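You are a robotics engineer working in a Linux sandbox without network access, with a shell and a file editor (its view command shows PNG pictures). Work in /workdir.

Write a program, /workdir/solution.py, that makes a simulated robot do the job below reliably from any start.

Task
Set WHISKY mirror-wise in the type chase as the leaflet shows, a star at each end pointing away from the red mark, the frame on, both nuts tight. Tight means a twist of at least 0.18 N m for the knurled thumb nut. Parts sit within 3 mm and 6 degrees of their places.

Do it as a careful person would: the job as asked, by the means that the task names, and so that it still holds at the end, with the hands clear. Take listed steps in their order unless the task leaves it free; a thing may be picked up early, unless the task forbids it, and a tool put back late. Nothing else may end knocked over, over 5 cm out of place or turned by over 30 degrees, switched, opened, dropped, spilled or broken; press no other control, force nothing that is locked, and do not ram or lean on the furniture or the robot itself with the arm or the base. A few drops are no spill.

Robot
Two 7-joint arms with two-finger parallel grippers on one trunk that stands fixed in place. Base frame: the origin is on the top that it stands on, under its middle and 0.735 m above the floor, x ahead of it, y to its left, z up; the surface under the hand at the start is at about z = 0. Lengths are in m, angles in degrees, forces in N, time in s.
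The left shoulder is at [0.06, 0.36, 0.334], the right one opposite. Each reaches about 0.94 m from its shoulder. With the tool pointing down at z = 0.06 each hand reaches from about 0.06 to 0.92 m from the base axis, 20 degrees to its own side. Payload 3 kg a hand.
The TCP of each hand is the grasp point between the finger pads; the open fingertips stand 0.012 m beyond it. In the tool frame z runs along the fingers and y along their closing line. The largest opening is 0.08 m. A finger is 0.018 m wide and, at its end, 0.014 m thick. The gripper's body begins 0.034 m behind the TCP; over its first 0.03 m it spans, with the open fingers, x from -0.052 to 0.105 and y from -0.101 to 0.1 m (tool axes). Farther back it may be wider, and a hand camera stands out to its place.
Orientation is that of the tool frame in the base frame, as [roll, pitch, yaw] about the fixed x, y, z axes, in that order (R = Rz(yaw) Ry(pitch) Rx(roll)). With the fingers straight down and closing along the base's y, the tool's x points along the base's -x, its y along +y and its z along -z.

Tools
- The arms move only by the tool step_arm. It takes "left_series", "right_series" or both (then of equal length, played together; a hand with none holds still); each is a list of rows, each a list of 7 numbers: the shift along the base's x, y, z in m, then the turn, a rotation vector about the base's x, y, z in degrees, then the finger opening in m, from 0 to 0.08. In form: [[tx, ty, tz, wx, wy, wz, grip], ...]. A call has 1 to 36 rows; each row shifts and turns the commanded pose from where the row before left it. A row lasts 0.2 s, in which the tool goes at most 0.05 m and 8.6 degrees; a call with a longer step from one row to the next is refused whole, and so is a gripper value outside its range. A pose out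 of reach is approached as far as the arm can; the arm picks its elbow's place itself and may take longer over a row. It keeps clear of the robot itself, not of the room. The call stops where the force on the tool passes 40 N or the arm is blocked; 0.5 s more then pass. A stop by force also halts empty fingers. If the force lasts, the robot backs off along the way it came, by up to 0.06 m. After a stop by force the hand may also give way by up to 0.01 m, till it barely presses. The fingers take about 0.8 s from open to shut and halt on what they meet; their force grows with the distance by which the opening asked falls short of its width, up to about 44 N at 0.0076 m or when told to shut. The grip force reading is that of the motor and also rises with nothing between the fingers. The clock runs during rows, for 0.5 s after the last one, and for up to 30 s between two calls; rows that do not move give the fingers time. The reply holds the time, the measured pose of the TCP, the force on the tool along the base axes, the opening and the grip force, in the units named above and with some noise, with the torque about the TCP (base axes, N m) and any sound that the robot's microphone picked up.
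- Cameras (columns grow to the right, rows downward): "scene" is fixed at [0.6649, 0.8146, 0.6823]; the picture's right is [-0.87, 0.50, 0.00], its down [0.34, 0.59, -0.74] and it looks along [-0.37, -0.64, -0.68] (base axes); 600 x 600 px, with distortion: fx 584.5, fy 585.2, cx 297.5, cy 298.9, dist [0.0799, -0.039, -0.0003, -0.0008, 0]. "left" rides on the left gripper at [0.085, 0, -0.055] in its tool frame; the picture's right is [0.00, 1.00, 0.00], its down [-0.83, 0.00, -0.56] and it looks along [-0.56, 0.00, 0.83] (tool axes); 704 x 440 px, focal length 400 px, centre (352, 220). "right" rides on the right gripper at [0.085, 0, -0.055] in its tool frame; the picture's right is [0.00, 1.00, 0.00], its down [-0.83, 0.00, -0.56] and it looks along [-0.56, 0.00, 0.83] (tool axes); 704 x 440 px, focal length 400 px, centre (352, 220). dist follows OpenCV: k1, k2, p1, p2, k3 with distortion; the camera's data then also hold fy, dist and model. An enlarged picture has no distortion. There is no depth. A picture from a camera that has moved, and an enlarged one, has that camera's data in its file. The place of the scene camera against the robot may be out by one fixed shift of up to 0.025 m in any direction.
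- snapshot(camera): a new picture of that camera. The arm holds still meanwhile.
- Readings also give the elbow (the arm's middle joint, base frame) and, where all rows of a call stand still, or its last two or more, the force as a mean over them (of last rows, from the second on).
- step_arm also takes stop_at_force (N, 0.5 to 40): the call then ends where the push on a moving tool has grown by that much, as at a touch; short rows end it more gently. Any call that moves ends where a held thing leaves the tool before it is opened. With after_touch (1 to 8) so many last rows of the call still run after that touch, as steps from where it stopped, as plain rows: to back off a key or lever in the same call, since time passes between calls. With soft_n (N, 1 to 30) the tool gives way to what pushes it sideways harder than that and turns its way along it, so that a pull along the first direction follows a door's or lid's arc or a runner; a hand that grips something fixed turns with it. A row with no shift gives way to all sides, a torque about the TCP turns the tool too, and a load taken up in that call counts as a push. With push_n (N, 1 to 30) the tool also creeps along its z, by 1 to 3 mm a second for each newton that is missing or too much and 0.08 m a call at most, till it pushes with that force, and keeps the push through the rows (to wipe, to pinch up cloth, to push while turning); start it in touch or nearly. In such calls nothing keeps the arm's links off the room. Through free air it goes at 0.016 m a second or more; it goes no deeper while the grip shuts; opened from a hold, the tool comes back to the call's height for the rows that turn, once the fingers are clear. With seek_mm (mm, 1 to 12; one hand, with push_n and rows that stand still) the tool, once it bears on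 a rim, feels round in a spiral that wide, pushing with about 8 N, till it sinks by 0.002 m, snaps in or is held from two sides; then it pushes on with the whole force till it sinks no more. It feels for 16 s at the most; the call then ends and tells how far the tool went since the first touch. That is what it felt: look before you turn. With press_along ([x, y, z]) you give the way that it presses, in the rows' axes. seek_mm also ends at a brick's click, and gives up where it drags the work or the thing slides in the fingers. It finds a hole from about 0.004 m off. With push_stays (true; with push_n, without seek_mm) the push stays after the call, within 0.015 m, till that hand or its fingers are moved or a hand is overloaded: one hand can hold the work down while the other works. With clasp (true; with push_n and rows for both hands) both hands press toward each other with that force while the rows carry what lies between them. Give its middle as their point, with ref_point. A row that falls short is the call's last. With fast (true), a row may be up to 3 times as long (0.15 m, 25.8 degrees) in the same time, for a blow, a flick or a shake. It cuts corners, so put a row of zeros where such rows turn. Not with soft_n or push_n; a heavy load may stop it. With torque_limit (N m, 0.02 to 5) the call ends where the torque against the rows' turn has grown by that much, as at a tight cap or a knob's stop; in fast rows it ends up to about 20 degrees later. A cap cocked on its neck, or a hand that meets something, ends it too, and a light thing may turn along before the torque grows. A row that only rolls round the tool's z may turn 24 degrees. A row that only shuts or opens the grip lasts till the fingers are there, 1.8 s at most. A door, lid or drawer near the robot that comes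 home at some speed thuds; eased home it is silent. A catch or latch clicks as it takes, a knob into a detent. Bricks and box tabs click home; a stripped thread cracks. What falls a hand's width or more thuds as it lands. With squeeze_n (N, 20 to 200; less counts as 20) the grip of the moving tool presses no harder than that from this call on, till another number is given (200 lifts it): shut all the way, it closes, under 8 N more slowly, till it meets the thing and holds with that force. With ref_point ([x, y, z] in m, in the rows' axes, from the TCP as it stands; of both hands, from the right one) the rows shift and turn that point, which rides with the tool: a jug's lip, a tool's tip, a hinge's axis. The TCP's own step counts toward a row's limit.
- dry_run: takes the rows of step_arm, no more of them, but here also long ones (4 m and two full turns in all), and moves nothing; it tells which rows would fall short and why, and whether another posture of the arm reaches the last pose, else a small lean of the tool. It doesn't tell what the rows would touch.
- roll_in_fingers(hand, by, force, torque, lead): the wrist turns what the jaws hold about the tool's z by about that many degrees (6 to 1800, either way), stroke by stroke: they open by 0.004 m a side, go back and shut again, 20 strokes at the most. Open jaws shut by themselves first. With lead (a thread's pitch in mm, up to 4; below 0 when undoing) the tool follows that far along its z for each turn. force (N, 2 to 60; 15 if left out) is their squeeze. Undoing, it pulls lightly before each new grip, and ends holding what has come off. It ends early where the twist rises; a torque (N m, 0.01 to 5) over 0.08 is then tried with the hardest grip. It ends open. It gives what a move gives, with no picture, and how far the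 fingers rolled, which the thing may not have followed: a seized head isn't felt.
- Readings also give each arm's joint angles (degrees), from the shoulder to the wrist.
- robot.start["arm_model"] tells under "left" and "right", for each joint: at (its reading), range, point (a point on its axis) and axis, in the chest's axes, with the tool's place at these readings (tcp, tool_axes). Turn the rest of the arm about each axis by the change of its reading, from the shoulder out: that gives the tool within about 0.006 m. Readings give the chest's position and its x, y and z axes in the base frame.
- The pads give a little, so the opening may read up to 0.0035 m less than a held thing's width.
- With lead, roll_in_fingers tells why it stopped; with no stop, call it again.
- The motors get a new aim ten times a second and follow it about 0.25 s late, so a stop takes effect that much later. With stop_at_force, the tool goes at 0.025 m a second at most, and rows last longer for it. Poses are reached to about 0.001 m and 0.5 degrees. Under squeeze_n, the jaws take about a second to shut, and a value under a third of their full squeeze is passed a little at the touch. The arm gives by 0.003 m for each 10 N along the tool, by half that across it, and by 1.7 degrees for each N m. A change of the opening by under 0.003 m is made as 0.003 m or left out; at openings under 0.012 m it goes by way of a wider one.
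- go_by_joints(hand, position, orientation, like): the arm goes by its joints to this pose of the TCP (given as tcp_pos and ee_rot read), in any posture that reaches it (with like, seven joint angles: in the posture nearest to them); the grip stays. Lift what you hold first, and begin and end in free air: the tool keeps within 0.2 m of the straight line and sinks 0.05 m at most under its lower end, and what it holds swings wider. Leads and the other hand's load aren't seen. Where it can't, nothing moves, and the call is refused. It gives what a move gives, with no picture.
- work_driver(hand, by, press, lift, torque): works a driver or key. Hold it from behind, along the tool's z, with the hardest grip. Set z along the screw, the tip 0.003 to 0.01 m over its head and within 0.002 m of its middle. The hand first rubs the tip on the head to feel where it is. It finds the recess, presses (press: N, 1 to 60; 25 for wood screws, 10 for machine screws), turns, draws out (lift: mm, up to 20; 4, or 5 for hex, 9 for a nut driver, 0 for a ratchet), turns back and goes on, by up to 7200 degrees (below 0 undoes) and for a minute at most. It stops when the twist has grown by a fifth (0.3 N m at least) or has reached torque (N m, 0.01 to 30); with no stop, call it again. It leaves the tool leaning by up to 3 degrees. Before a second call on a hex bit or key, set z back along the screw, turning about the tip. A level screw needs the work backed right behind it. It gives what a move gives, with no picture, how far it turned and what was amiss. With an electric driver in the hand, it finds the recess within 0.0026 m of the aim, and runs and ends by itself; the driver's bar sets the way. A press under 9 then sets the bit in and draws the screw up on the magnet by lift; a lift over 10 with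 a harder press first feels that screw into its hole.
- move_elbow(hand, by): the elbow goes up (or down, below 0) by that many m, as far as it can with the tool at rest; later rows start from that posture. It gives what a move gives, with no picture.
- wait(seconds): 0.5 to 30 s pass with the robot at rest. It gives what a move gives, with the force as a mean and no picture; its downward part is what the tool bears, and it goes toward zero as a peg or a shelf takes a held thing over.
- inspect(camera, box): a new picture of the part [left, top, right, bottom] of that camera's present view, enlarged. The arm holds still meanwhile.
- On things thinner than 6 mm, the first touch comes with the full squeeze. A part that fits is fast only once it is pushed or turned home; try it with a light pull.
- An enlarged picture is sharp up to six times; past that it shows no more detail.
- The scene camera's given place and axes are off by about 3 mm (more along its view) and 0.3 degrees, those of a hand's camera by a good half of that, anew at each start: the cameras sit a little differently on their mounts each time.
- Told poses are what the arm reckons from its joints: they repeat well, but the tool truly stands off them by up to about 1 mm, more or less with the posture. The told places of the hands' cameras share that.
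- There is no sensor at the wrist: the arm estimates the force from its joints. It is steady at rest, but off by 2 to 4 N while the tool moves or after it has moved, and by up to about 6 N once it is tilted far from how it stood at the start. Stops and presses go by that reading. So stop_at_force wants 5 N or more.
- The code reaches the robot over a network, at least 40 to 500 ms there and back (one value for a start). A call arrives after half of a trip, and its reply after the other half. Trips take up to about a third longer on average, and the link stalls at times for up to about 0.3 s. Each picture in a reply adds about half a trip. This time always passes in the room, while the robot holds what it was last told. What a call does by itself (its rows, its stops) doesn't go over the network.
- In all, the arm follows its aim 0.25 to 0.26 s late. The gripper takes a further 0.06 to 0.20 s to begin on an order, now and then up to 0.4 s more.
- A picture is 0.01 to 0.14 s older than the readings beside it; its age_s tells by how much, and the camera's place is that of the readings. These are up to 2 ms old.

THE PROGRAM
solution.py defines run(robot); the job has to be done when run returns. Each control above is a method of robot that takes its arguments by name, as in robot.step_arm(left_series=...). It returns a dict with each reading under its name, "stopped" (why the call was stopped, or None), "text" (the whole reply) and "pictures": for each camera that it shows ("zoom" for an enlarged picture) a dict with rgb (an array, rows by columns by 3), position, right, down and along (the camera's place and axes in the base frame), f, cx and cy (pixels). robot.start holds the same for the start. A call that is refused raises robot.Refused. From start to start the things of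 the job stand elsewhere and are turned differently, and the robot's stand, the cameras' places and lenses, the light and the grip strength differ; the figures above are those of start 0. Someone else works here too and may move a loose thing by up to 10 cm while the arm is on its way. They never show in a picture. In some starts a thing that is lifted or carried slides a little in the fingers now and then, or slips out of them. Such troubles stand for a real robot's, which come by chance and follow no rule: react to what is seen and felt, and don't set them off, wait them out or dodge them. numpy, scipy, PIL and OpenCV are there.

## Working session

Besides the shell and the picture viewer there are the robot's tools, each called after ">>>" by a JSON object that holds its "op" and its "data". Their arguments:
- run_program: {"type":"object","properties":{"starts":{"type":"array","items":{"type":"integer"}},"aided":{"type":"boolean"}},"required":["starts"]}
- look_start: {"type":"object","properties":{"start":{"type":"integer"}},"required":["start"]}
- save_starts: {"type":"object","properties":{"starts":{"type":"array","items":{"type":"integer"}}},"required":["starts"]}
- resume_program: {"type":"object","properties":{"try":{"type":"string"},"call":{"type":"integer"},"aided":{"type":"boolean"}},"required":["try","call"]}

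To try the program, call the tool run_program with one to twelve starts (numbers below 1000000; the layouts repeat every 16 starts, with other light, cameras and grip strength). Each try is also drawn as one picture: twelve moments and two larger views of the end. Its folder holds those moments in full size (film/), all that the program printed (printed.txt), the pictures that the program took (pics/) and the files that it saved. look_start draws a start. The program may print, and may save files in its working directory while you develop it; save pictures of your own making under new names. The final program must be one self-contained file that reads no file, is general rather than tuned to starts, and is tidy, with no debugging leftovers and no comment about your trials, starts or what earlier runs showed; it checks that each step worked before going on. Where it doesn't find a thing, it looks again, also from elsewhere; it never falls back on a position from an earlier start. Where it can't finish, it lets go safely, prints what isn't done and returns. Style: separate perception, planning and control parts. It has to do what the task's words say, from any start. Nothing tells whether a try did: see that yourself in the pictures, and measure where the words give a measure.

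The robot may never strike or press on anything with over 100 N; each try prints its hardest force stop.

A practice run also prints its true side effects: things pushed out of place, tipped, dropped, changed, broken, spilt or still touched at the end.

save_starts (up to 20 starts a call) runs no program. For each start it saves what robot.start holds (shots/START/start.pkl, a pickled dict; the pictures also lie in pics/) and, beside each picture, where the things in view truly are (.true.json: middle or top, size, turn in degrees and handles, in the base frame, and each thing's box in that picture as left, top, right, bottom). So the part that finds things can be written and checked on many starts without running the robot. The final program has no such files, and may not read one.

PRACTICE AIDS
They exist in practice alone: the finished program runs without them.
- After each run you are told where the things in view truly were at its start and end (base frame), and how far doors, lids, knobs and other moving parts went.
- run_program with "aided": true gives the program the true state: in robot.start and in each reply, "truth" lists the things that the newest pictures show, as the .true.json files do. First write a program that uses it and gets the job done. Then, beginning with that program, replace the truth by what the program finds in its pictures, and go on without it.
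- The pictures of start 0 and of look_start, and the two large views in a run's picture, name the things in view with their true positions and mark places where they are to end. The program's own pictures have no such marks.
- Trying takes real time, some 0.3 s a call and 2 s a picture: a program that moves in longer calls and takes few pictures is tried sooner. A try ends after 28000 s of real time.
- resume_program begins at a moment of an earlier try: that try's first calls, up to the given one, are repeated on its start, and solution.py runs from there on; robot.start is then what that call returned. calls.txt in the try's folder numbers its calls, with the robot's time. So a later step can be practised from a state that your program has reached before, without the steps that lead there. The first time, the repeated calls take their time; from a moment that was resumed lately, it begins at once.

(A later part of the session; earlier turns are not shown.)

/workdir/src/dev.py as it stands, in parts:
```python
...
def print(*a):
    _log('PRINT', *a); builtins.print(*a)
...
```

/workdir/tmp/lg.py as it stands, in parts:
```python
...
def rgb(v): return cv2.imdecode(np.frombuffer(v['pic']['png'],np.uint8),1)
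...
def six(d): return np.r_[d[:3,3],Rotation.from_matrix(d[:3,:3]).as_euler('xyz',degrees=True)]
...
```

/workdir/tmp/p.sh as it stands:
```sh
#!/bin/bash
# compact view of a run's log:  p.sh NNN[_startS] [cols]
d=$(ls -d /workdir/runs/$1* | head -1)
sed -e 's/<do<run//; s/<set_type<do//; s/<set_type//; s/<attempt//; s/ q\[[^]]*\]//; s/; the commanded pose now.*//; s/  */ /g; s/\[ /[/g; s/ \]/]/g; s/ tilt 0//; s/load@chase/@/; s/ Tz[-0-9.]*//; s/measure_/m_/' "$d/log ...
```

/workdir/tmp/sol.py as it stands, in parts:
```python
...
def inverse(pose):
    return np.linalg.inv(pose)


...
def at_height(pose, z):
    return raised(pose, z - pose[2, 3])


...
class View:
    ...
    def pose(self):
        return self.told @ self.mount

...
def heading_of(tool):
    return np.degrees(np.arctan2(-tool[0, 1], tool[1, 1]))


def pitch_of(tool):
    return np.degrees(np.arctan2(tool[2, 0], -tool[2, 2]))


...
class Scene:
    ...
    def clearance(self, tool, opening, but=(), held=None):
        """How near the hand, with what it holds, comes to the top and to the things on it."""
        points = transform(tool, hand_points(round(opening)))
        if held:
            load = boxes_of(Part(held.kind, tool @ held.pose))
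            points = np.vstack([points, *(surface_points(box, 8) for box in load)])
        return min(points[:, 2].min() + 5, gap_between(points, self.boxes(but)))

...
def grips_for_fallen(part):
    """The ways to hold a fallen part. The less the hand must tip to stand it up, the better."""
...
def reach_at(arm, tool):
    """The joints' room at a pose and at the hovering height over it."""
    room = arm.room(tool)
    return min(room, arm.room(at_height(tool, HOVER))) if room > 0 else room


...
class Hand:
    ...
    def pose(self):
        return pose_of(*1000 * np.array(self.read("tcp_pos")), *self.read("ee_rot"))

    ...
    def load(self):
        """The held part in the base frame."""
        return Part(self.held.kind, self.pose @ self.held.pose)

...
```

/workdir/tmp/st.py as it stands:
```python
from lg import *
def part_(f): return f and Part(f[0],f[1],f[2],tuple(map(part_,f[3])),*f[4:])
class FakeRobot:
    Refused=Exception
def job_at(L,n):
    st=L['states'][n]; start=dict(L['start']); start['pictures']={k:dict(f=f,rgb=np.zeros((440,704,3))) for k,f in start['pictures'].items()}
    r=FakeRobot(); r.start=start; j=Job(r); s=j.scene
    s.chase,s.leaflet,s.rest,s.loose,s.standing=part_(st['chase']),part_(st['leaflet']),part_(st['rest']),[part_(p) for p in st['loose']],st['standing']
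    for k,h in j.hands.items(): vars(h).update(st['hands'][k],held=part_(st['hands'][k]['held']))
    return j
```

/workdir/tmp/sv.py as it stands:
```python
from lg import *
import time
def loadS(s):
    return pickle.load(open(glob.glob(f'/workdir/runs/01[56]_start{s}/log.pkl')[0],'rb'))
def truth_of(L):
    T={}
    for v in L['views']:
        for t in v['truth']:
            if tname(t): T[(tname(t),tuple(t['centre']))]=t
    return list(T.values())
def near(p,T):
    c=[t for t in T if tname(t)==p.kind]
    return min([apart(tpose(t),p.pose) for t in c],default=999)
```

```bash
cd /workdir; sed -i 's#d=$(ls -d /workdir/runs/$1\* | head -1)#d=$(ls -d /workdir/runs/$1* | head -1)#' tmp/p.sh; tmp/p.sh 037_start1 190 | sed -n 199,262p; echo; tmp/p.sh 037_start1 190 | sed -n 55,70p; echo; tmp/p.sh 037_start15 190 | sed -n 660,695p
```

```text
 seen S FALLEN 0.88 [540.34 259.24 15.64 -101.85 -0.02 86.62] truth 1.7 19.5 18.6 yaw -0.4 tilt 97
#222 362s l follow<go_by<travel n11 [510.5 260.6 100.] h-3.4 p-0.2 F[1.2, 1.4, 0.7] w24.0 
 fit44 S m_fallen<take<take_any move [1.36 2.92 -0.69 1.75 0.16 0.8] support [0.69 0.66 0.78 0.55 0.57 0.28] truth 0.4 20.7 15.9 yaw -0.7 tilt 97
#224 364s l follow<take<take_any n4 [509.7 263.1 69.6] h-3.4 p-0.2 F[0.4, 1.5, 1.2] w24.0 
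#225 367s l feel_to<take<take_any n11 [509.8 261.7 24.6] h-3.3 p0.2 F[-0.4, 2.6, 1.4] w24.0 
#226 368s l settle<take<take_any n5 [509.6 262.8 23.4] h-3.3 p0.2 F[-0.3, -0.5, 0.5] w24.0 
#227 370s l shut<take<take_any n2 [509.6 262.7 23.4] h-3.3 p0.2 F[-0.2, -1.0, 0.6] w16.3 
#228 372s l lift<take<take_any n7 [509.4 262.4 100.5] h-3.3 p0.3 F[2.2, 0.2, -2.1] w16.3 @ [-29.63 86.31 92.27 -101.55 0.2 -138.22] 
 fit45 S m_load<set_down<fetch move [-0.64 0.37 0.43 4.66 -0. 0.] support [0.68 0.69 0.71 0.68 0.55 0.15] truth 1.0 18.3 17.8 yaw -0.3 tilt 97
#231 375s l follow<go_by<travel n8 [389.9 357.8 99.8] h-0.3 p-0.3 F[1.5, 2.2, -0.6] w16.3 @ [-12.93 -66.48 91.44 -97.5 -0.2 -135.22] 
#232 378s l feel_to<set_down<fetch n15 [390.4 358.2 35.] h-0.8 p-0.2 F[0.1, 1.7, 1.1] w16.3 @ [-13.36 -66.24 26.58 -97.4 -0.2 -135.72] 
#233 381s l feel_to<set_down<fetch n9 [390. 358. 23.4] h-0.4 p0.2 F[1.3, 0.1, 3.4] w16.3 @ [-13.03 -66.54 14.78 -97. -0. -135.32] stopped in row 8 (left hand): the force on the tool changed 
#234 382s l open<set_down<fetch n1 [389.9 358. 23.4] h-0.4 p0.2 F[1.3, 0.1, 2.7] w32.4 
#235 384s l lift<set_down<fetch n7 [390.6 357.7 100.6] h-0.4 p0.1 F[0.9, -0.3, -2.5] w32.4 
#237 388s l follow<go_by<travel n13 [439.7 209.8 394.9] h-44.7 p0.1 F[-0.5, 0.8, -0.1] w79.7 
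#240 391s l follow<go_by<travel n8 [288.6 122.2 357.] h-45.0 p33.9 F[1.7, -0.3, 1.0] w79.7 
#247 397s l follow<go_by<travel n8 [408.1 242.1 356.8] h-45.0 p33.9 F[-0.6, -1.8, 0.9] w79.7 
#253 403s l follow<go_by<travel n8 [527.3 361.7 356.4] h-45.0 p34.3 F[0.4, -1.7, 2.0] w79.7 
 fit46 chase confirm<locate_fixtures<survey move [-0.09 -0.08 0. -0. -0. 0.11] support [0.6 0.62 0.59 0.59 0.57 0.66] truth 0.9 1.7 0.0 yaw 0.0
 fit47 frame find_frame<take_stock<survey move [0.93 -1.06 0. 0. -0. -0.11] support [0.67 0.69 0.64 0.64 0.69 0.77] truth 1.4 1.2 0.0 yaw -0.1
 fit48 frame find_frame<take_stock<survey move [1.72 -7.26 0. -0. 0. -0.08] support [0.27 0.44 0.38 0.37 0.34 0.47] truth 0.6 7.4 -14.0 yaw -0.1
 seen chase 0.87 [457.74 300.95 0. -0. -0. -134.97] truth 0.9 1.7 0.0 yaw 0.0
 seen leaflet 0.99 [626.26 184.23 0. -0. 0. -130.93] truth 2.8 -0.1 0.0 yaw 0.1
 seen Y 1.73 [290.39 234.69 0. 0. 0. -128.37] truth 0.8 1.1 0.0 yaw 0.6
 seen star 1.72 [500.66 437.02 -0. 0. -0. 161.4] truth -0.9 0.7 -0.0 yaw -0.6
 seen K 1.66 [661.31 485.68 -0. -0. 0. -132.2] truth 0.1 1.9 -0.0 yaw -0.2
 seen nut 0.91 [350.6 172.61 0. -0. 0. -0.] truth 0.0 -2.0 0.0 yaw 1.0
 seen nut 0.90 [355.09 107.14 -0. -0. 0. 0.] truth 1.4 1.5 -0.0 yaw -3.0
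 seen frame 0.68 [618.2 257.15 14. 0. -0. 53.89] truth 1.4 1.2 0.0 yaw -0.1
 seen S FALLEN 0.87 [421.1 356.34 15.86 -99.39 2.88 89.32] truth 1.7 19.1 18.9 yaw -0.7 tilt 97
#259 419s l follow<go_by<travel n12 [390.9 356.5 99.9] h-0.9 p0.1 F[0.9, 0.3, 0.6] w33.1 
 fit49 S m_fallen<take<take_any move [0.97 2.04 1.18 2.65 0.8 -1.9] support [0.76 0.69 0.79 0.57 0.67 0.28] truth 0.8 18.3 16.6 yaw -1.2 tilt 97
#261 421s l follow<take<take_any n4 [388.7 357. 70.] h-0.5 p-0.3 F[-0.6, 0.1, 0.6] w33.1 
#262 424s l feel_to<take<take_any n13 [388.1 358.5 16.1] h-1.0 p-0.0 F[-0.3, 2.4, 2.1] w33.1 
#263 426s l settle<take<take_any n5 [389.3 358.3 15.9] h-0.6 p0.2 F[0.7, 0.6, 0.3] w33.1 
#264 428s l settle<take<take_any n5 [389.3 358.3 15.9] h-0.6 p0.2 F[0.7, 0.5, 0.2] w33.1 
#265 429s l shut<take<take_any n2 [388.5 357.9 15.9] h-0.6 p0.2 F[0.4, 0.0, 0.1] w16.6 
#266 431s l lift<take<take_any n8 [389.1 357.3 100.3] h-0.6 p0.2 F[1.3, 2.5, -1.0] w16.6 @ [-12.75 -66.52 99.89 -99.19 0. -135.63] 
 fit50 S m_load<set_down<fetch move [-0.59 3.68 -2.36 4. -0. 0.] support [0.69 0.73 0.69 0.66 0.56 0.13] truth 0.6 19.6 15.6 yaw -0.6 tilt 97
#269 433s l follow<go_by<travel n3 [386.8 358.7 99.1] h-0.6 p-0.1 F[-0.3, -0.6, -0.8] w16.6 @ [-13.75 -66.64 95.61 -95.49 -0.2 -135.63] 
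#270 437s l feel_to<set_down<fetch n16 [386.2 358.8 29.2] h-0.5 p-0.1 F[-0.6, 1.4, 1.9] w16.6 @ [-13.42 -67.16 25.72 -95.49 0.2 -135.53] 
#271 440s l feel_to<set_down<fetch n9 [386.5 357.9 16.9] h-0.5 p0.1 F[0.3, -0.1, 2.2] w16.6 @ [-13. -66.33 13.3 -95.29 -0.2 -135.53] 
#272 441s l open<set_down<fetch n1 [386.5 357.9 16.9] h-0.5 p0.1 F[1.8, 0.7, 3.4] w32.6 
#273 443s l lift<set_down<fetch n8 [386.2 357.4 100.2] h-0.5 p0.1 F[0.0, 1.2, -1.3] w32.6 
#275 447s l follow<go_by<travel n13 [440.7 210.3 394.8] h-44.7 p0.1 F[0.3, 1.4, -0.8] w79.7 
#278 450s l follow<go_by<travel n8 [287.8 122. 357.7] h-44.9 p33.7 F[0.6, 0.3, -2.4] w79.7 
#284 455s l follow<go_by<travel n8 [408.1 241.3 356.2] h-45.3 p34.2 F[-0.5, -1.7, -0.3] w79.7 
#290 461s l follow<go_by<travel n8 [528.1 362.5 356.3] h-44.8 p34.2 F[0.1, -1.7, 1.7] w79.7 
 fit51 chase confirm<locate_fixtures<survey move [-0. 0.39 0. -0. 0. -0.24] support [0.57 0.6 0.56 0.57 0.56 0.65] truth 0.9 2.0 0.0 yaw -0.2
 fit52 frame find_frame<take_stock<survey move [-0.13 -0.53 0. 0. -0. -0.09] support [0.68 0.63 0.59 0.58 0.65 0.68] truth 1.5 1.4 0.0 yaw -0.1
 fit53 frame find_frame<take_stock<survey move [0.68 -6.64 0. -0. 0. -0.04] support [0.26 0.43 0.37 0.33 0.33 0.45] truth 0.7 7.5 -14.0 yaw -0.0
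 seen chase 0.87 [458.01 300.67 0. -0. -0. -135.21] truth 0.9 2.0 0.0 yaw -0.2
 seen leaflet 0.99 [626.26 184.23 0. -0. 0. -130.93] truth 2.8 -0.1 0.0 yaw 0.1
 seen star 1.75 [500.61 436.8 -0. 0. -0. 161.85] truth -0.9 1.0 -0.0 yaw -0.2
 seen Y 1.74 [290.43 234.64 0. 0. 0. -128.42] truth 0.8 1.2 0.0 yaw 0.6
 seen K 1.67 [661.31 485.43 -0. -0. 0. -132.14] truth 0.3 2.0 -0.0 yaw -0.1
 seen nut 0.92 [354.88 106.74 0. -0. 0. 0.] truth 1.8 1.8 0.0 yaw -3.0
 seen nut 0.90 [350.43 172.29 0. -0. 0. -0.] truth 0.1 -2.3 0.0 yaw 1.0
 seen frame 0.65 [618.19 256.95 14. 0. -0. 53.91] truth 1.5 1.4 0.0 yaw -0.1
 seen S FALLEN 0.86 [419.57 356.79 16.56 100. -2.64 -90.25] truth 2.5 19.5 19.6 yaw -1.3 tilt 97
#296 477s l follow<go_by<travel n12 [388.5 356.5 100.5] h-0.2 p-0.2 F[1.3, 1.2, -0.4] w33.6 
 fit54 S m_fallen<take<take_any move [-1.47 -2.31 1.59 -3.31 -0.4 -2.03] support [0.7 0.58 0.72 0.51 0.63 0.25] truth 1.2 18.4 16.9 yaw -1.3 tilt 97
#298 479s l follow<take<take_any n4 [386.3 357.7 69.4] h-0.2 p-0.2 F[0.2, 0.4, 1.7] w33.6 
#299 482s l feel_to<take<take_any n13 [387.3 358.3 16.4] h-0.2 p0.3 F[0.7, 1.3, 0.6] w33.6 

#65 100s r lift<let_go<seat_type n6 [402.6 247.9 99.8] h45.2 p0.5 F[-0.3, 0.2, -0.1] w33.6 
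 fit13 chase m_chase<let_go<seat_type move [0.49 -0.15 -0.72 0. -0. 0.14] support [0.57 0.57 0.5 0.44 0.67 0.67] truth 2.2 -0.1 -0.7 yaw 0.1
 fit14 star m_member<let_go<seat_type move [-0.43 0.18 0. 0. 0. 0.32] support [0.39 0.52 0.36 0.51 0.45 0.26] truth 1.8 -0.1 -0.7 yaw 0.5
#68 108s r follow<go_by<travel n21 [359. -221.2 479.6] h24.7 p0.1 F[-0.5, 1.2, -0.3] w33.6 
#70 112s l follow<go_by<travel n16 [404.9 395.3 99.9] h-29.3 p0.2 F[-0.3, 1.3, 1.9] w38.2 
 fit15 W m_upright<take<take_any move [-0.32 0.15 0. -0. -0. 0.57] support [0.54 0.74 0.59 0.74 0.62 0.48] truth -0.3 -0.5 0.0 yaw -0.4
#72 114s l follow<take<take_any n4 [404.3 397.5 70.2] h-29.8 p-0.1 F[0.9, 0.0, 2.3] w38.2 
#73 117s l feel_to<take<take_any n10 [404. 397.5 32.3] h-29.4 p0.1 F[0.5, 1.2, 1.5] w38.2 
#74 118s l settle<take<take_any n5 [405. 397.8 32.3] h-29.4 p0.1 F[0.7, 1.9, 1.9] w38.2 
#75 120s l shut<take<take_any n2 [404.9 397.8 32.3] h-29.4 p0.1 F[0.9, 1.9, 2.0] w0.0 
#76 121s l open<take<take_any n1 [404.9 397.8 32.2] h-29.4 p0.1 F[0.8, 1.9, 2.0] w37.9 
PRINT Setback: the fingers did not get the W.
#77 122s l open<recover n1 [404.9 397.8 32.2] h-29.4 p0.1 F[0.9, 1.7, 2.0] w46.1 
#78 124s l lift<recover n7 [404.9 397.9 100.1] h-29.3 p0.1 F[-0.2, 1.2, -1.8] w46.1 
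#80 128s l follow<go_by<travel n13 [439.6 209.3 395.] h-45.0 p-0.1 F[0.6, 0.8, -0.6] w79.9 
#83 131s l follow<go_by<travel n8 [288.1 122.1 356.6] h-45.2 p33.9 F[2.8, 1.2, -0.7] w79.9 

#715 1247s l follow<go_by<travel n19 [487.8 355.1 99.5] h42.9 p-0.1 F[-1.7, -1.9, -1.0] w25.5 @ [-113.09 0.42 83.7 0.3 0.1 -0.1] 
#716 DRY 16 left hand would fall short: row 16 (row 16: joint 4 at its end (1 is at the shoulder); short by 0.143 m and 0.0 degrees; another posture of the arm reaches the last pose)
#718 1253s l follow<go_by<travel n22 [350.6 336.5 100.5] h-62.6 p-42.9 F[1.4, -0.2, -2.2] w25.5 @ [2.87 -69.26 88.93 0.1 42.9 -105.5] 
#720 1255s l open<aim2<put_on_nut n1 [350.5 337. 100.4] h-62.6 p-42.9 F[-1.4, 1.3, -0.8] w45.4 
#721 1256s l aim2<put_on_nut<fit n4 [350.5 337. 100.3] h-62.6 p-42.9 F[-1.5, 1.3, -0.7] w45.4 
FORCED top nut [([347.0, 309.0, 7.0], 0), ([323.0, 199.0, 37.0], 0)]
PRINT Setback: forced top nut.
#723 1258s l open<recover n1 [350.5 337. 100.3] h-62.6 p-42.9 F[-1.5, 1.3, -0.7] w53.6 
#724 DRY 16 left hand would fall short: row 1, 2, 3, 4, 5, 6, 7, 8, 9, 10, 11, 12, 13, 14, 15, 16 (row 1: joint 5, 6 at its end (1 is at the shoulder); short by 0.082 m and 0.0 degrees; anot
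#725 DRY 16 left hand would fall short: row 1, 2, 3, 4, 5, 6, 7, 8, 9, 10, 11, 12, 13, 14, 15, 16 (row 1: joint 5, 6 at its end (1 is at the shoulder); short by 0.082 m and 0.0 degrees; anot
#726 DRY 16 left hand would fall short: row 7, 8, 9, 10, 11, 12, 13, 14, 15, 16 (row 7: joint 5, 6 at its end (1 is at the shoulder); short by 0.029 m and 0.0 degrees; another posture of the
#727 DRY 16 left hand would fall short: row 1, 2, 3, 4, 5, 6, 7, 8, 9, 10, 11, 12, 13, 14, 15, 16 (row 1: joint 5, 6 at its end (1 is at the shoulder); short by 0.082 m and 0.0 degrees; anot
#728 DRY 16 left hand would fall short: row 7, 8, 9, 10, 11, 12, 13, 14, 15, 16 (row 7: joint 6, 7 at its end (1 is at the shoulder); short by 0.001 m and 11.0 degrees; another posture of th
#729 DRY 16 left hand would fall short: row 1, 2, 3, 4, 5, 6, 7, 8, 9, 10, 11, 12, 13, 14, 15, 16 (row 1: joint 5, 6 at its end (1 is at the shoulder); short by 0.082 m and 0.0 degrees; anot
#730 DRY 16 left hand would fall short: row 7, 8, 9, 10, 11, 12, 13, 14, 15, 16 (row 7: joint 6, 7 at its end (1 is at the shoulder); short by 0.001 m and 11.0 degrees; another posture of th
#731 DRY 16 left hand would fall short: row 4, 5, 6, 7, 8, 9, 10, 11, 12, 13, 14, 15, 16 (row 4: joint 5, 6 at its end (1 is at the shoulder); short by 0.009 m and 0.0 degrees; another postu
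#732 DRY 16 left hand would fall short: row 7, 8, 9, 10, 11, 12, 13, 14 (row 7: joint 5, 6 at its end (1 is at the shoulder); short by 0.019 m and 5.0 degrees; another posture of the arm rea
#733 DRY 16 left hand would fall short: row 7, 8, 9, 10, 11, 12, 13, 14, 15, 16 (row 7: joint 6, 7 at its end (1 is at the shoulder); short by 0.001 m and 11.0 degrees; another posture of th
#734 DRY 16 left hand would fall short: row 6, 7, 8, 9, 10, 11, 12, 13, 14, 15, 16 (row 6: joint 5, 6 at its end (1 is at the shoulder); short by 0.042 m and 0.0 degrees; another posture of 
#735 DRY 16 left hand would fall short: row 1, 2, 3, 4, 5, 6, 7, 8, 9, 10, 11, 12, 13, 14, 15, 16 (row 1: joint 5, 6 at its end (1 is at the shoulder); short by 0.082 m and 0.0 degrees; anot
#736 DRY 16 left hand would fall short: row 6, 7, 8, 9, 10, 11, 12, 13, 14, 15, 16 (row 6: joint 6, 7 at its end (1 is at the shoulder); short by 0.002 m and 9.0 degrees; another posture of 
#737 DRY 16 left hand would fall short: row 5, 6, 7, 8, 9, 10, 11, 12, 13, 14, 15, 16 (row 5: joint 5, 6 at its end (1 is at the shoulder); short by 0.053 m and 0.0 degrees; another posture 
#738 DRY 16 left hand would fall short: row 1, 2, 3, 4, 5, 6, 7, 8, 9, 10, 11, 12, 13, 14, 15, 16 (row 1: joint 5, 6 at its end (1 is at the shoulder); short by 0.082 m and 0.0 degrees; anot
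#739 DRY 16 left hand would fall short: row 4, 5, 6, 7, 8, 9, 10, 11, 12, 13, 14, 15, 16 (row 4: joint 5, 6 at its end (1 is at the shoulder); short by 0.049 m and 0.0 degrees; another postu
#740 DRY 16 left hand would fall short: row 1, 2, 3, 4, 5, 6, 7, 8, 9, 10, 11, 12, 13, 14, 15, 16 (row 1: joint 5, 6 at its end (1 is at the shoulder); short by 0.082 m and 0.0 degrees; anot
#741 DRY 16 left hand would fall short: row 4, 5, 6, 7, 8, 9, 10, 11, 12, 13, 14, 15, 16 (row 4: joint 5, 6 at its end (1 is at the shoulder); short by 0.049 m and 0.0 degrees; another postu
#742 DRY 16 left hand would fall short: row 7, 8, 9, 10, 11, 12, 13, 14, 15, 16 (row 7: joint 6, 7 at its end (1 is at the shoulder); short by 0.022 m and 6.0 degrees; another posture of the
#743 DRY 16 left hand would fall short: row 6, 7, 8, 9, 10, 11, 12, 13, 14, 15, 16 (row 6: joint 6, 7 at its end (1 is at the shoulder); short by 0.002 m and 8.0 degrees; another posture of 
#744 DRY 16 left hand would fall short: row 5, 6, 7, 8, 9, 10, 11, 12, 13, 14, 15, 16 (row 5: joint 5, 6 at its end (1 is at the shoulder); short by 0.047 m and 1.0 degrees; another posture 
#745 DRY 16 left hand would fall short: row 1, 2, 3, 4, 5, 6, 7, 8, 9, 10, 11, 12, 13, 14, 15, 16 (row 1: joint 5, 6 at its end (1 is at the shoulder); short by 0.082 m and 0.0 degrees; anot
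#746 DRY 16 left hand would fall short: row 1, 2, 3, 4, 5, 6, 7, 8, 9, 10, 11, 12, 13, 14, 15, 16 (row 1: joint 5, 6 at its end (1 is at the shoulder); short by 0.082 m and 0.0 degrees; anot
#747 DRY 16 left hand would fall short: row 4, 5, 6, 7, 8, 9, 10, 11, 12, 13, 14, 15, 16 (row 4: joint 5, 6 at its end (1 is at the shoulder); short by 0.042 m and 0.0 degrees; another postu
 seen chase 0.86 [404.87 278.24 0. 0. 0. -137.] truth -1.0 -2.0 0.0 yaw -0.0
 seen leaflet 0.97 [581.25 140.92 -0. -0. -0. -142.9] truth -3.2 1.3 -0.0 yaw 0.1
PRINT Setback: no nut was found that a hand can take.
#748 1262s l open<recover n1 [350.5 337. 100.3] h-62.6 p-42.9 F[-1.4, 1.2, -0.7] w79.5 
```

```bash
cd /workdir; cat > tmp/t14.py <<'EOF'
from st import *
L=load('037_start0'); j=job_at(L,'end'); s=j.scene
p=[p for p in s.loose if p.fallen][0]
print(six(inverse(s.chase.pose)@p.pose), [(q.kind,(inverse(s.chase.pose)@q.pose)[:2,3]) for q in s.loose])
for g in grips_for_fallen(p):
    t=p.pose@g.aim
    print(t[:3,3],round(heading_of(t)),round(pitch_of(t)),round(g.opening),round(g.cost),[round(reach_at(a,t)) for a in j.arms.values()],round(min(s.clearance(at_height(t,z),g.opening,but=(p,)) for z in np.linspace(t[2,3],100,3)),1))
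v=[i for i,v in enumerate(L['views']) if 'survey' in v['who']][-2]
cv2.imwrite('tmp/o.png',rgb(L['views'][v])[::-1,::-1,::-1])
EOF
PYTHONPATH=tmp python3 tmp/t14.py; ls tmp/scene*.pkl | head -3; cat tmp/t2b.py
```

```text
tmp/scene16.pkl
tmp/scene17.pkl
tmp/scene18.pkl
from sv import *
import json
from multiprocessing import Pool
def setup(s):
    st=pickle.load(open(f'/workdir/shots/{s}/start.pkl','rb'))
    chest=pose_of(*(1000*np.array(st['chest position'])))
    arms={h:Kinematics(st['arm_model'][h],chest,pose_of(*(1000*np.array(st[h+'_tcp_pos'])),*st[h+'_ee_rot'])) for h in('left','right')}
    return arms,Scene([a.shoulder for a in arms.values()])
def scene(s):
    try: return pickle.load(open(f'/workdir/tmp/scene{s}.pkl','rb'))
    except FileNotFoundError: pass
    L=loadS(s); V=[view(L,i) for i in range(4)]; arms,sc=setup(s); t=time.time()
    sc.leaflet=find_leaflet(V); sc.chase=find_chase(V); fr=find_frame(V); sc.rest=Part('rest',at_height(fr.pose,0))
    found=[p for v in V[:3] for p in find_types(v)+find_nuts(v)]
    found=[p for p in found if gap_between(p.pose[None,:3,3],sc.boxes())>8]
    sc.loose=distinct(found)+[fr]; sc.standing+=[p.pose[:2,3] for p in sc.loose]
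    T=truth_of(L); print(s,round(time.time()-t),' '.join(f'{p.kind}[{p.score:.2f}]{near(p,T):.0f}' for p in [sc.chase,sc.leaflet]+sc.loose),flush=True)
    pickle.dump((arms,sc),open(f'/workdir/tmp/scene{s}.pkl','wb')); return arms,sc
def one(s):
    arms,sc=scene(s); t=time.time(); out=[]
    jobs=[(k,slot_of(i)) for i,k in enumerate(LINE)]+[('frame',pose_of(z=22)),('nut',pose_of(113,0,30)),('nut',pose_of(-113,0,30))]
    for k,place in jobs:
        c=[p for p in sc.loose if p.kind==k]
        if not c: out.append(k+':MISSING'); continue
        p=min(c,key=lambda p:p.pose[1,3])
        G=plan_grasps(arms,sc,p,place); sc.loose.remove(p)
        if not G: out.append(f'{p.kind}:NONE'); continue
        g=G[0]; o=f'{p.kind}:{g.side[0]}{pitch_of(g.grip):.0f}'.replace('-0','0')
        if not g.direct:
            pl=plan_set_down(arms,sc,g.side,Part(p.kind,inverse(g.grip)),place)
            o+=f'/{g.width:.0f}'+(f'->({pl[0,3]:.0f},{pl[1,3]:.0f})' if pl is not None else '->NONE')
        out.append(o); sc.chase.members+=(Part(k,place),)
    return f"{s} {time.time()-t:.0f}s "+' '.join(out)
if __name__=='__main__':
    print('\n'.join(Pool(2).map(one,range(16,32))))Traceback (most recent call last):
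  File "/workdir/tmp/t14.py", line 1, in <module>
    from st import *
  File "/workdir/tmp/st.py", line 1, in <module>
    from lg import *
  File "/workdir/tmp/lg.py", line 2, in <module>
    import sol
  File "/workdir/tmp/sol.py", line 14, in <module>
    import cv2
ModuleNotFoundError: No module named 'cv2'
```

View /workdir/tmp/o.png

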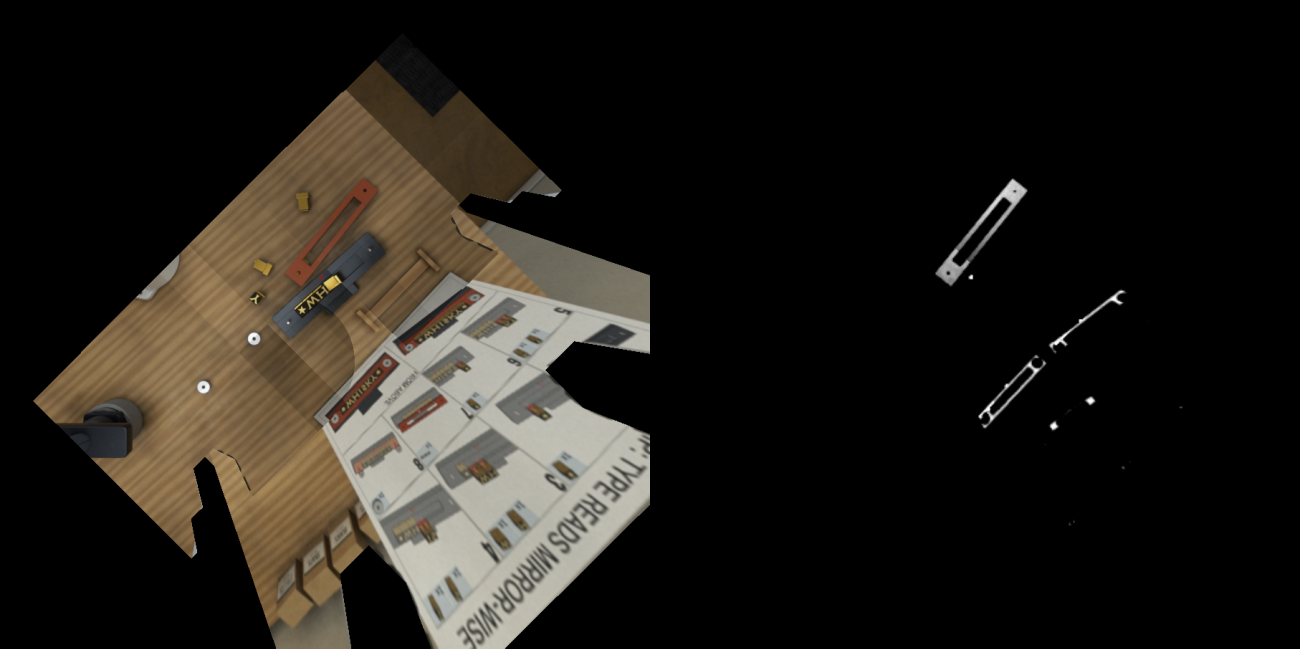

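```bash
cd /workdir; python3 tmp/t14.py
```

```text
[  20.63  -60.55   14.87   95.79   -0.12 -126.97] [('star', array([-140.15,  -97.75])), ('nut', array([189.46, -69.51])), ('nut', array([198.36,  89.16])), ('frame', array([-44.42,  98.59])), ('Y', array([ 20.63, -60.55]))]
[365.57 276.33  13.  ] -172 0 36 100 [16, 45] 0.0
[365.57 276.33  16.35] -172 0 36 110 [16, 46] 0.0
[365.57 276.33  19.7 ] -172 0 36 120 [16, 46] 0.0
[365.57 276.33  23.05] -172 0 36 130 [16, 47] 0.0
[365.57 276.33  26.4 ] -172 0 36 140 [16, 47] 0.0
[365.57 276.33  29.75] -172 0 36 150 [16, 47] 0.0
[365.57 276.33  13.  ] -172 0 27 109 [16, 45] 0.0
[365.57 276.33  16.35] -172 0 27 119 [16, 46] 0.0
[365.57 276.33  19.7 ] -172 0 27 129 [16, 46] 0.0
[365.57 276.33  23.05] -172 0 27 139 [16, 47] 0.0
[365.57 276.33  26.4 ] -172 0 27 149 [16, 47] 0.0
[365.57 276.33  29.75] -172 0 27 159 [16, 47] 0.0
[365.57 276.33  14.61] -172 -12 36 92 [27, 42] 0.0
[365.57 276.33  17.64] -172 -12 36 102 [27, 42] 0.0
[365.57 276.33  20.66] -172 -12 36 111 [28, 43] 0.0
[365.57 276.33  23.69] -172 -12 36 120 [28, 43] 0.0
[365.57 276.33  26.72] -172 -12 36 129 [29, 43] 0.0
[365.57 276.33  29.75] -172 -12 36 138 [29, 44] 0.0
[365.57 276.33  14.61] -172 -12 27 101 [27, 42] 0.0
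[365.57 276.33  17.64] -172 -12 27 111 [27, 42] 0.0
[365.57 276.33  20.66] -172 -12 27 120 [28, 43] 0.0
[365.57 276.33  23.69] -172 -12 27 129 [28, 43] 0.0
[365.57 276.33  26.72] -172 -12 27 138 [29, 43] 0.0
[365.57 276.33  29.75] -172 -12 27 147 [29, 44] 0.0
[365.57 276.33  15.68] -172 -25 36 83 [27, 35] 0.0
[365.57 276.33  19.2 ] -172 -25 36 93 [27, 36] 0.0
[365.57 276.33  22.71] -172 -25 36 104 [27, 36] 0.0
[365.57 276.33  26.23] -172 -25 36 114 [28, 36] 0.0
[365.57 276.33  29.75] -172 -25 36 125 [28, 37] 0.0
[365.57 276.33  15.68] -172 -25 27 92 [27, 35] 0.0
[365.57 276.33  19.2 ] -172 -25 27 102 [27, 36] 0.0
[365.57 276.33  22.71] -172 -25 27 113 [27, 36] 0.0
[365.57 276.33  26.23] -172 -25 27 123 [28, 36] 0.0
[365.57 276.33  29.75] -172 -25 27 134 [28, 37] 0.0
[365.57 276.33  13.  ] 8 0 36 268 [16, 45] 0.0
[365.57 276.33  16.35] 8 0 36 278 [16, 46] 0.0
[365.57 276.33  19.7 ] 8 0 36 288 [16, 46] 0.0
[365.57 276.33  23.05] 8 0 36 298 [16, 47] 0.0
[365.57 276.33  26.4 ] 8 0 36 308 [16, 47] 0.0
[365.57 276.33  29.75] 8 0 36 318 [16, 47] 0.0
[365.57 276.33  13.  ] 8 0 27 277 [16, 45] 0.0
[365.57 276.33  16.35] 8 0 27 287 [16, 46] 0.0
[365.57 276.33  19.7 ] 8 0 27 297 [16, 46] 0.0
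[365.57 276.33  23.05] 8 0 27 307 [16, 47] 0.0
[365.57 276.33  26.4 ] 8 0 27 317 [16, 47] 0.0
[365.57 276.33  29.75] 8 0 27 327 [16, 47] 0.0
[365.57 276.33  14.61] 8 -12 36 261 [9, 38] 0.0
[365.57 276.33  17.64] 8 -12 36 270 [9, 38] 0.0
[365.57 276.33  20.66] 8 -12 36 279 [10, 38] 0.0
[365.57 276.33  23.69] 8 -12 36 288 [11, 38] 0.0
[365.57 276.33  26.72] 8 -12 36 297 [11, 38] 0.0
[365.57 276.33  29.75] 8 -12 36 306 [12, 38] 0.0
[365.57 276.33  14.61] 8 -12 27 270 [9, 38] 0.0
[365.57 276.33  17.64] 8 -12 27 279 [9, 38] 0.0
[365.57 276.33  20.66] 8 -12 27 288 [10, 38] 0.0
[365.57 276.33  23.69] 8 -12 27 297 [11, 38] 0.0
[365.57 276.33  26.72] 8 -12 27 306 [11, 38] 0.0
[365.57 276.33  29.75] 8 -12 27 315 [12, 38] 0.0
[365.57 276.33  15.68] 8 -25 36 251 [-14, 14] 0.0
[365.57 276.33  19.2 ] 8 -25 36 262 [-13, 14] 0.0
[365.57 276.33  22.71] 8 -25 36 272 [-13, 15] 0.0
[365.57 276.33  26.23] 8 -25 36 283 [-12, 15] 0.0
[365.57 276.33  29.75] 8 -25 36 293 [-11, 15] 0.0
[365.57 276.33  15.68] 8 -25 27 260 [-14, 14] 0.0
[365.57 276.33  19.2 ] 8 -25 27 271 [-13, 14] 0.0
[365.57 276.33  22.71] 8 -25 27 281 [-13, 15] 0.0
[365.57 276.33  26.23] 8 -25 27 292 [-12, 15] 0.0
[365.57 276.33  29.75] 8 -25 27 302 [-11, 15] 0.0
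```

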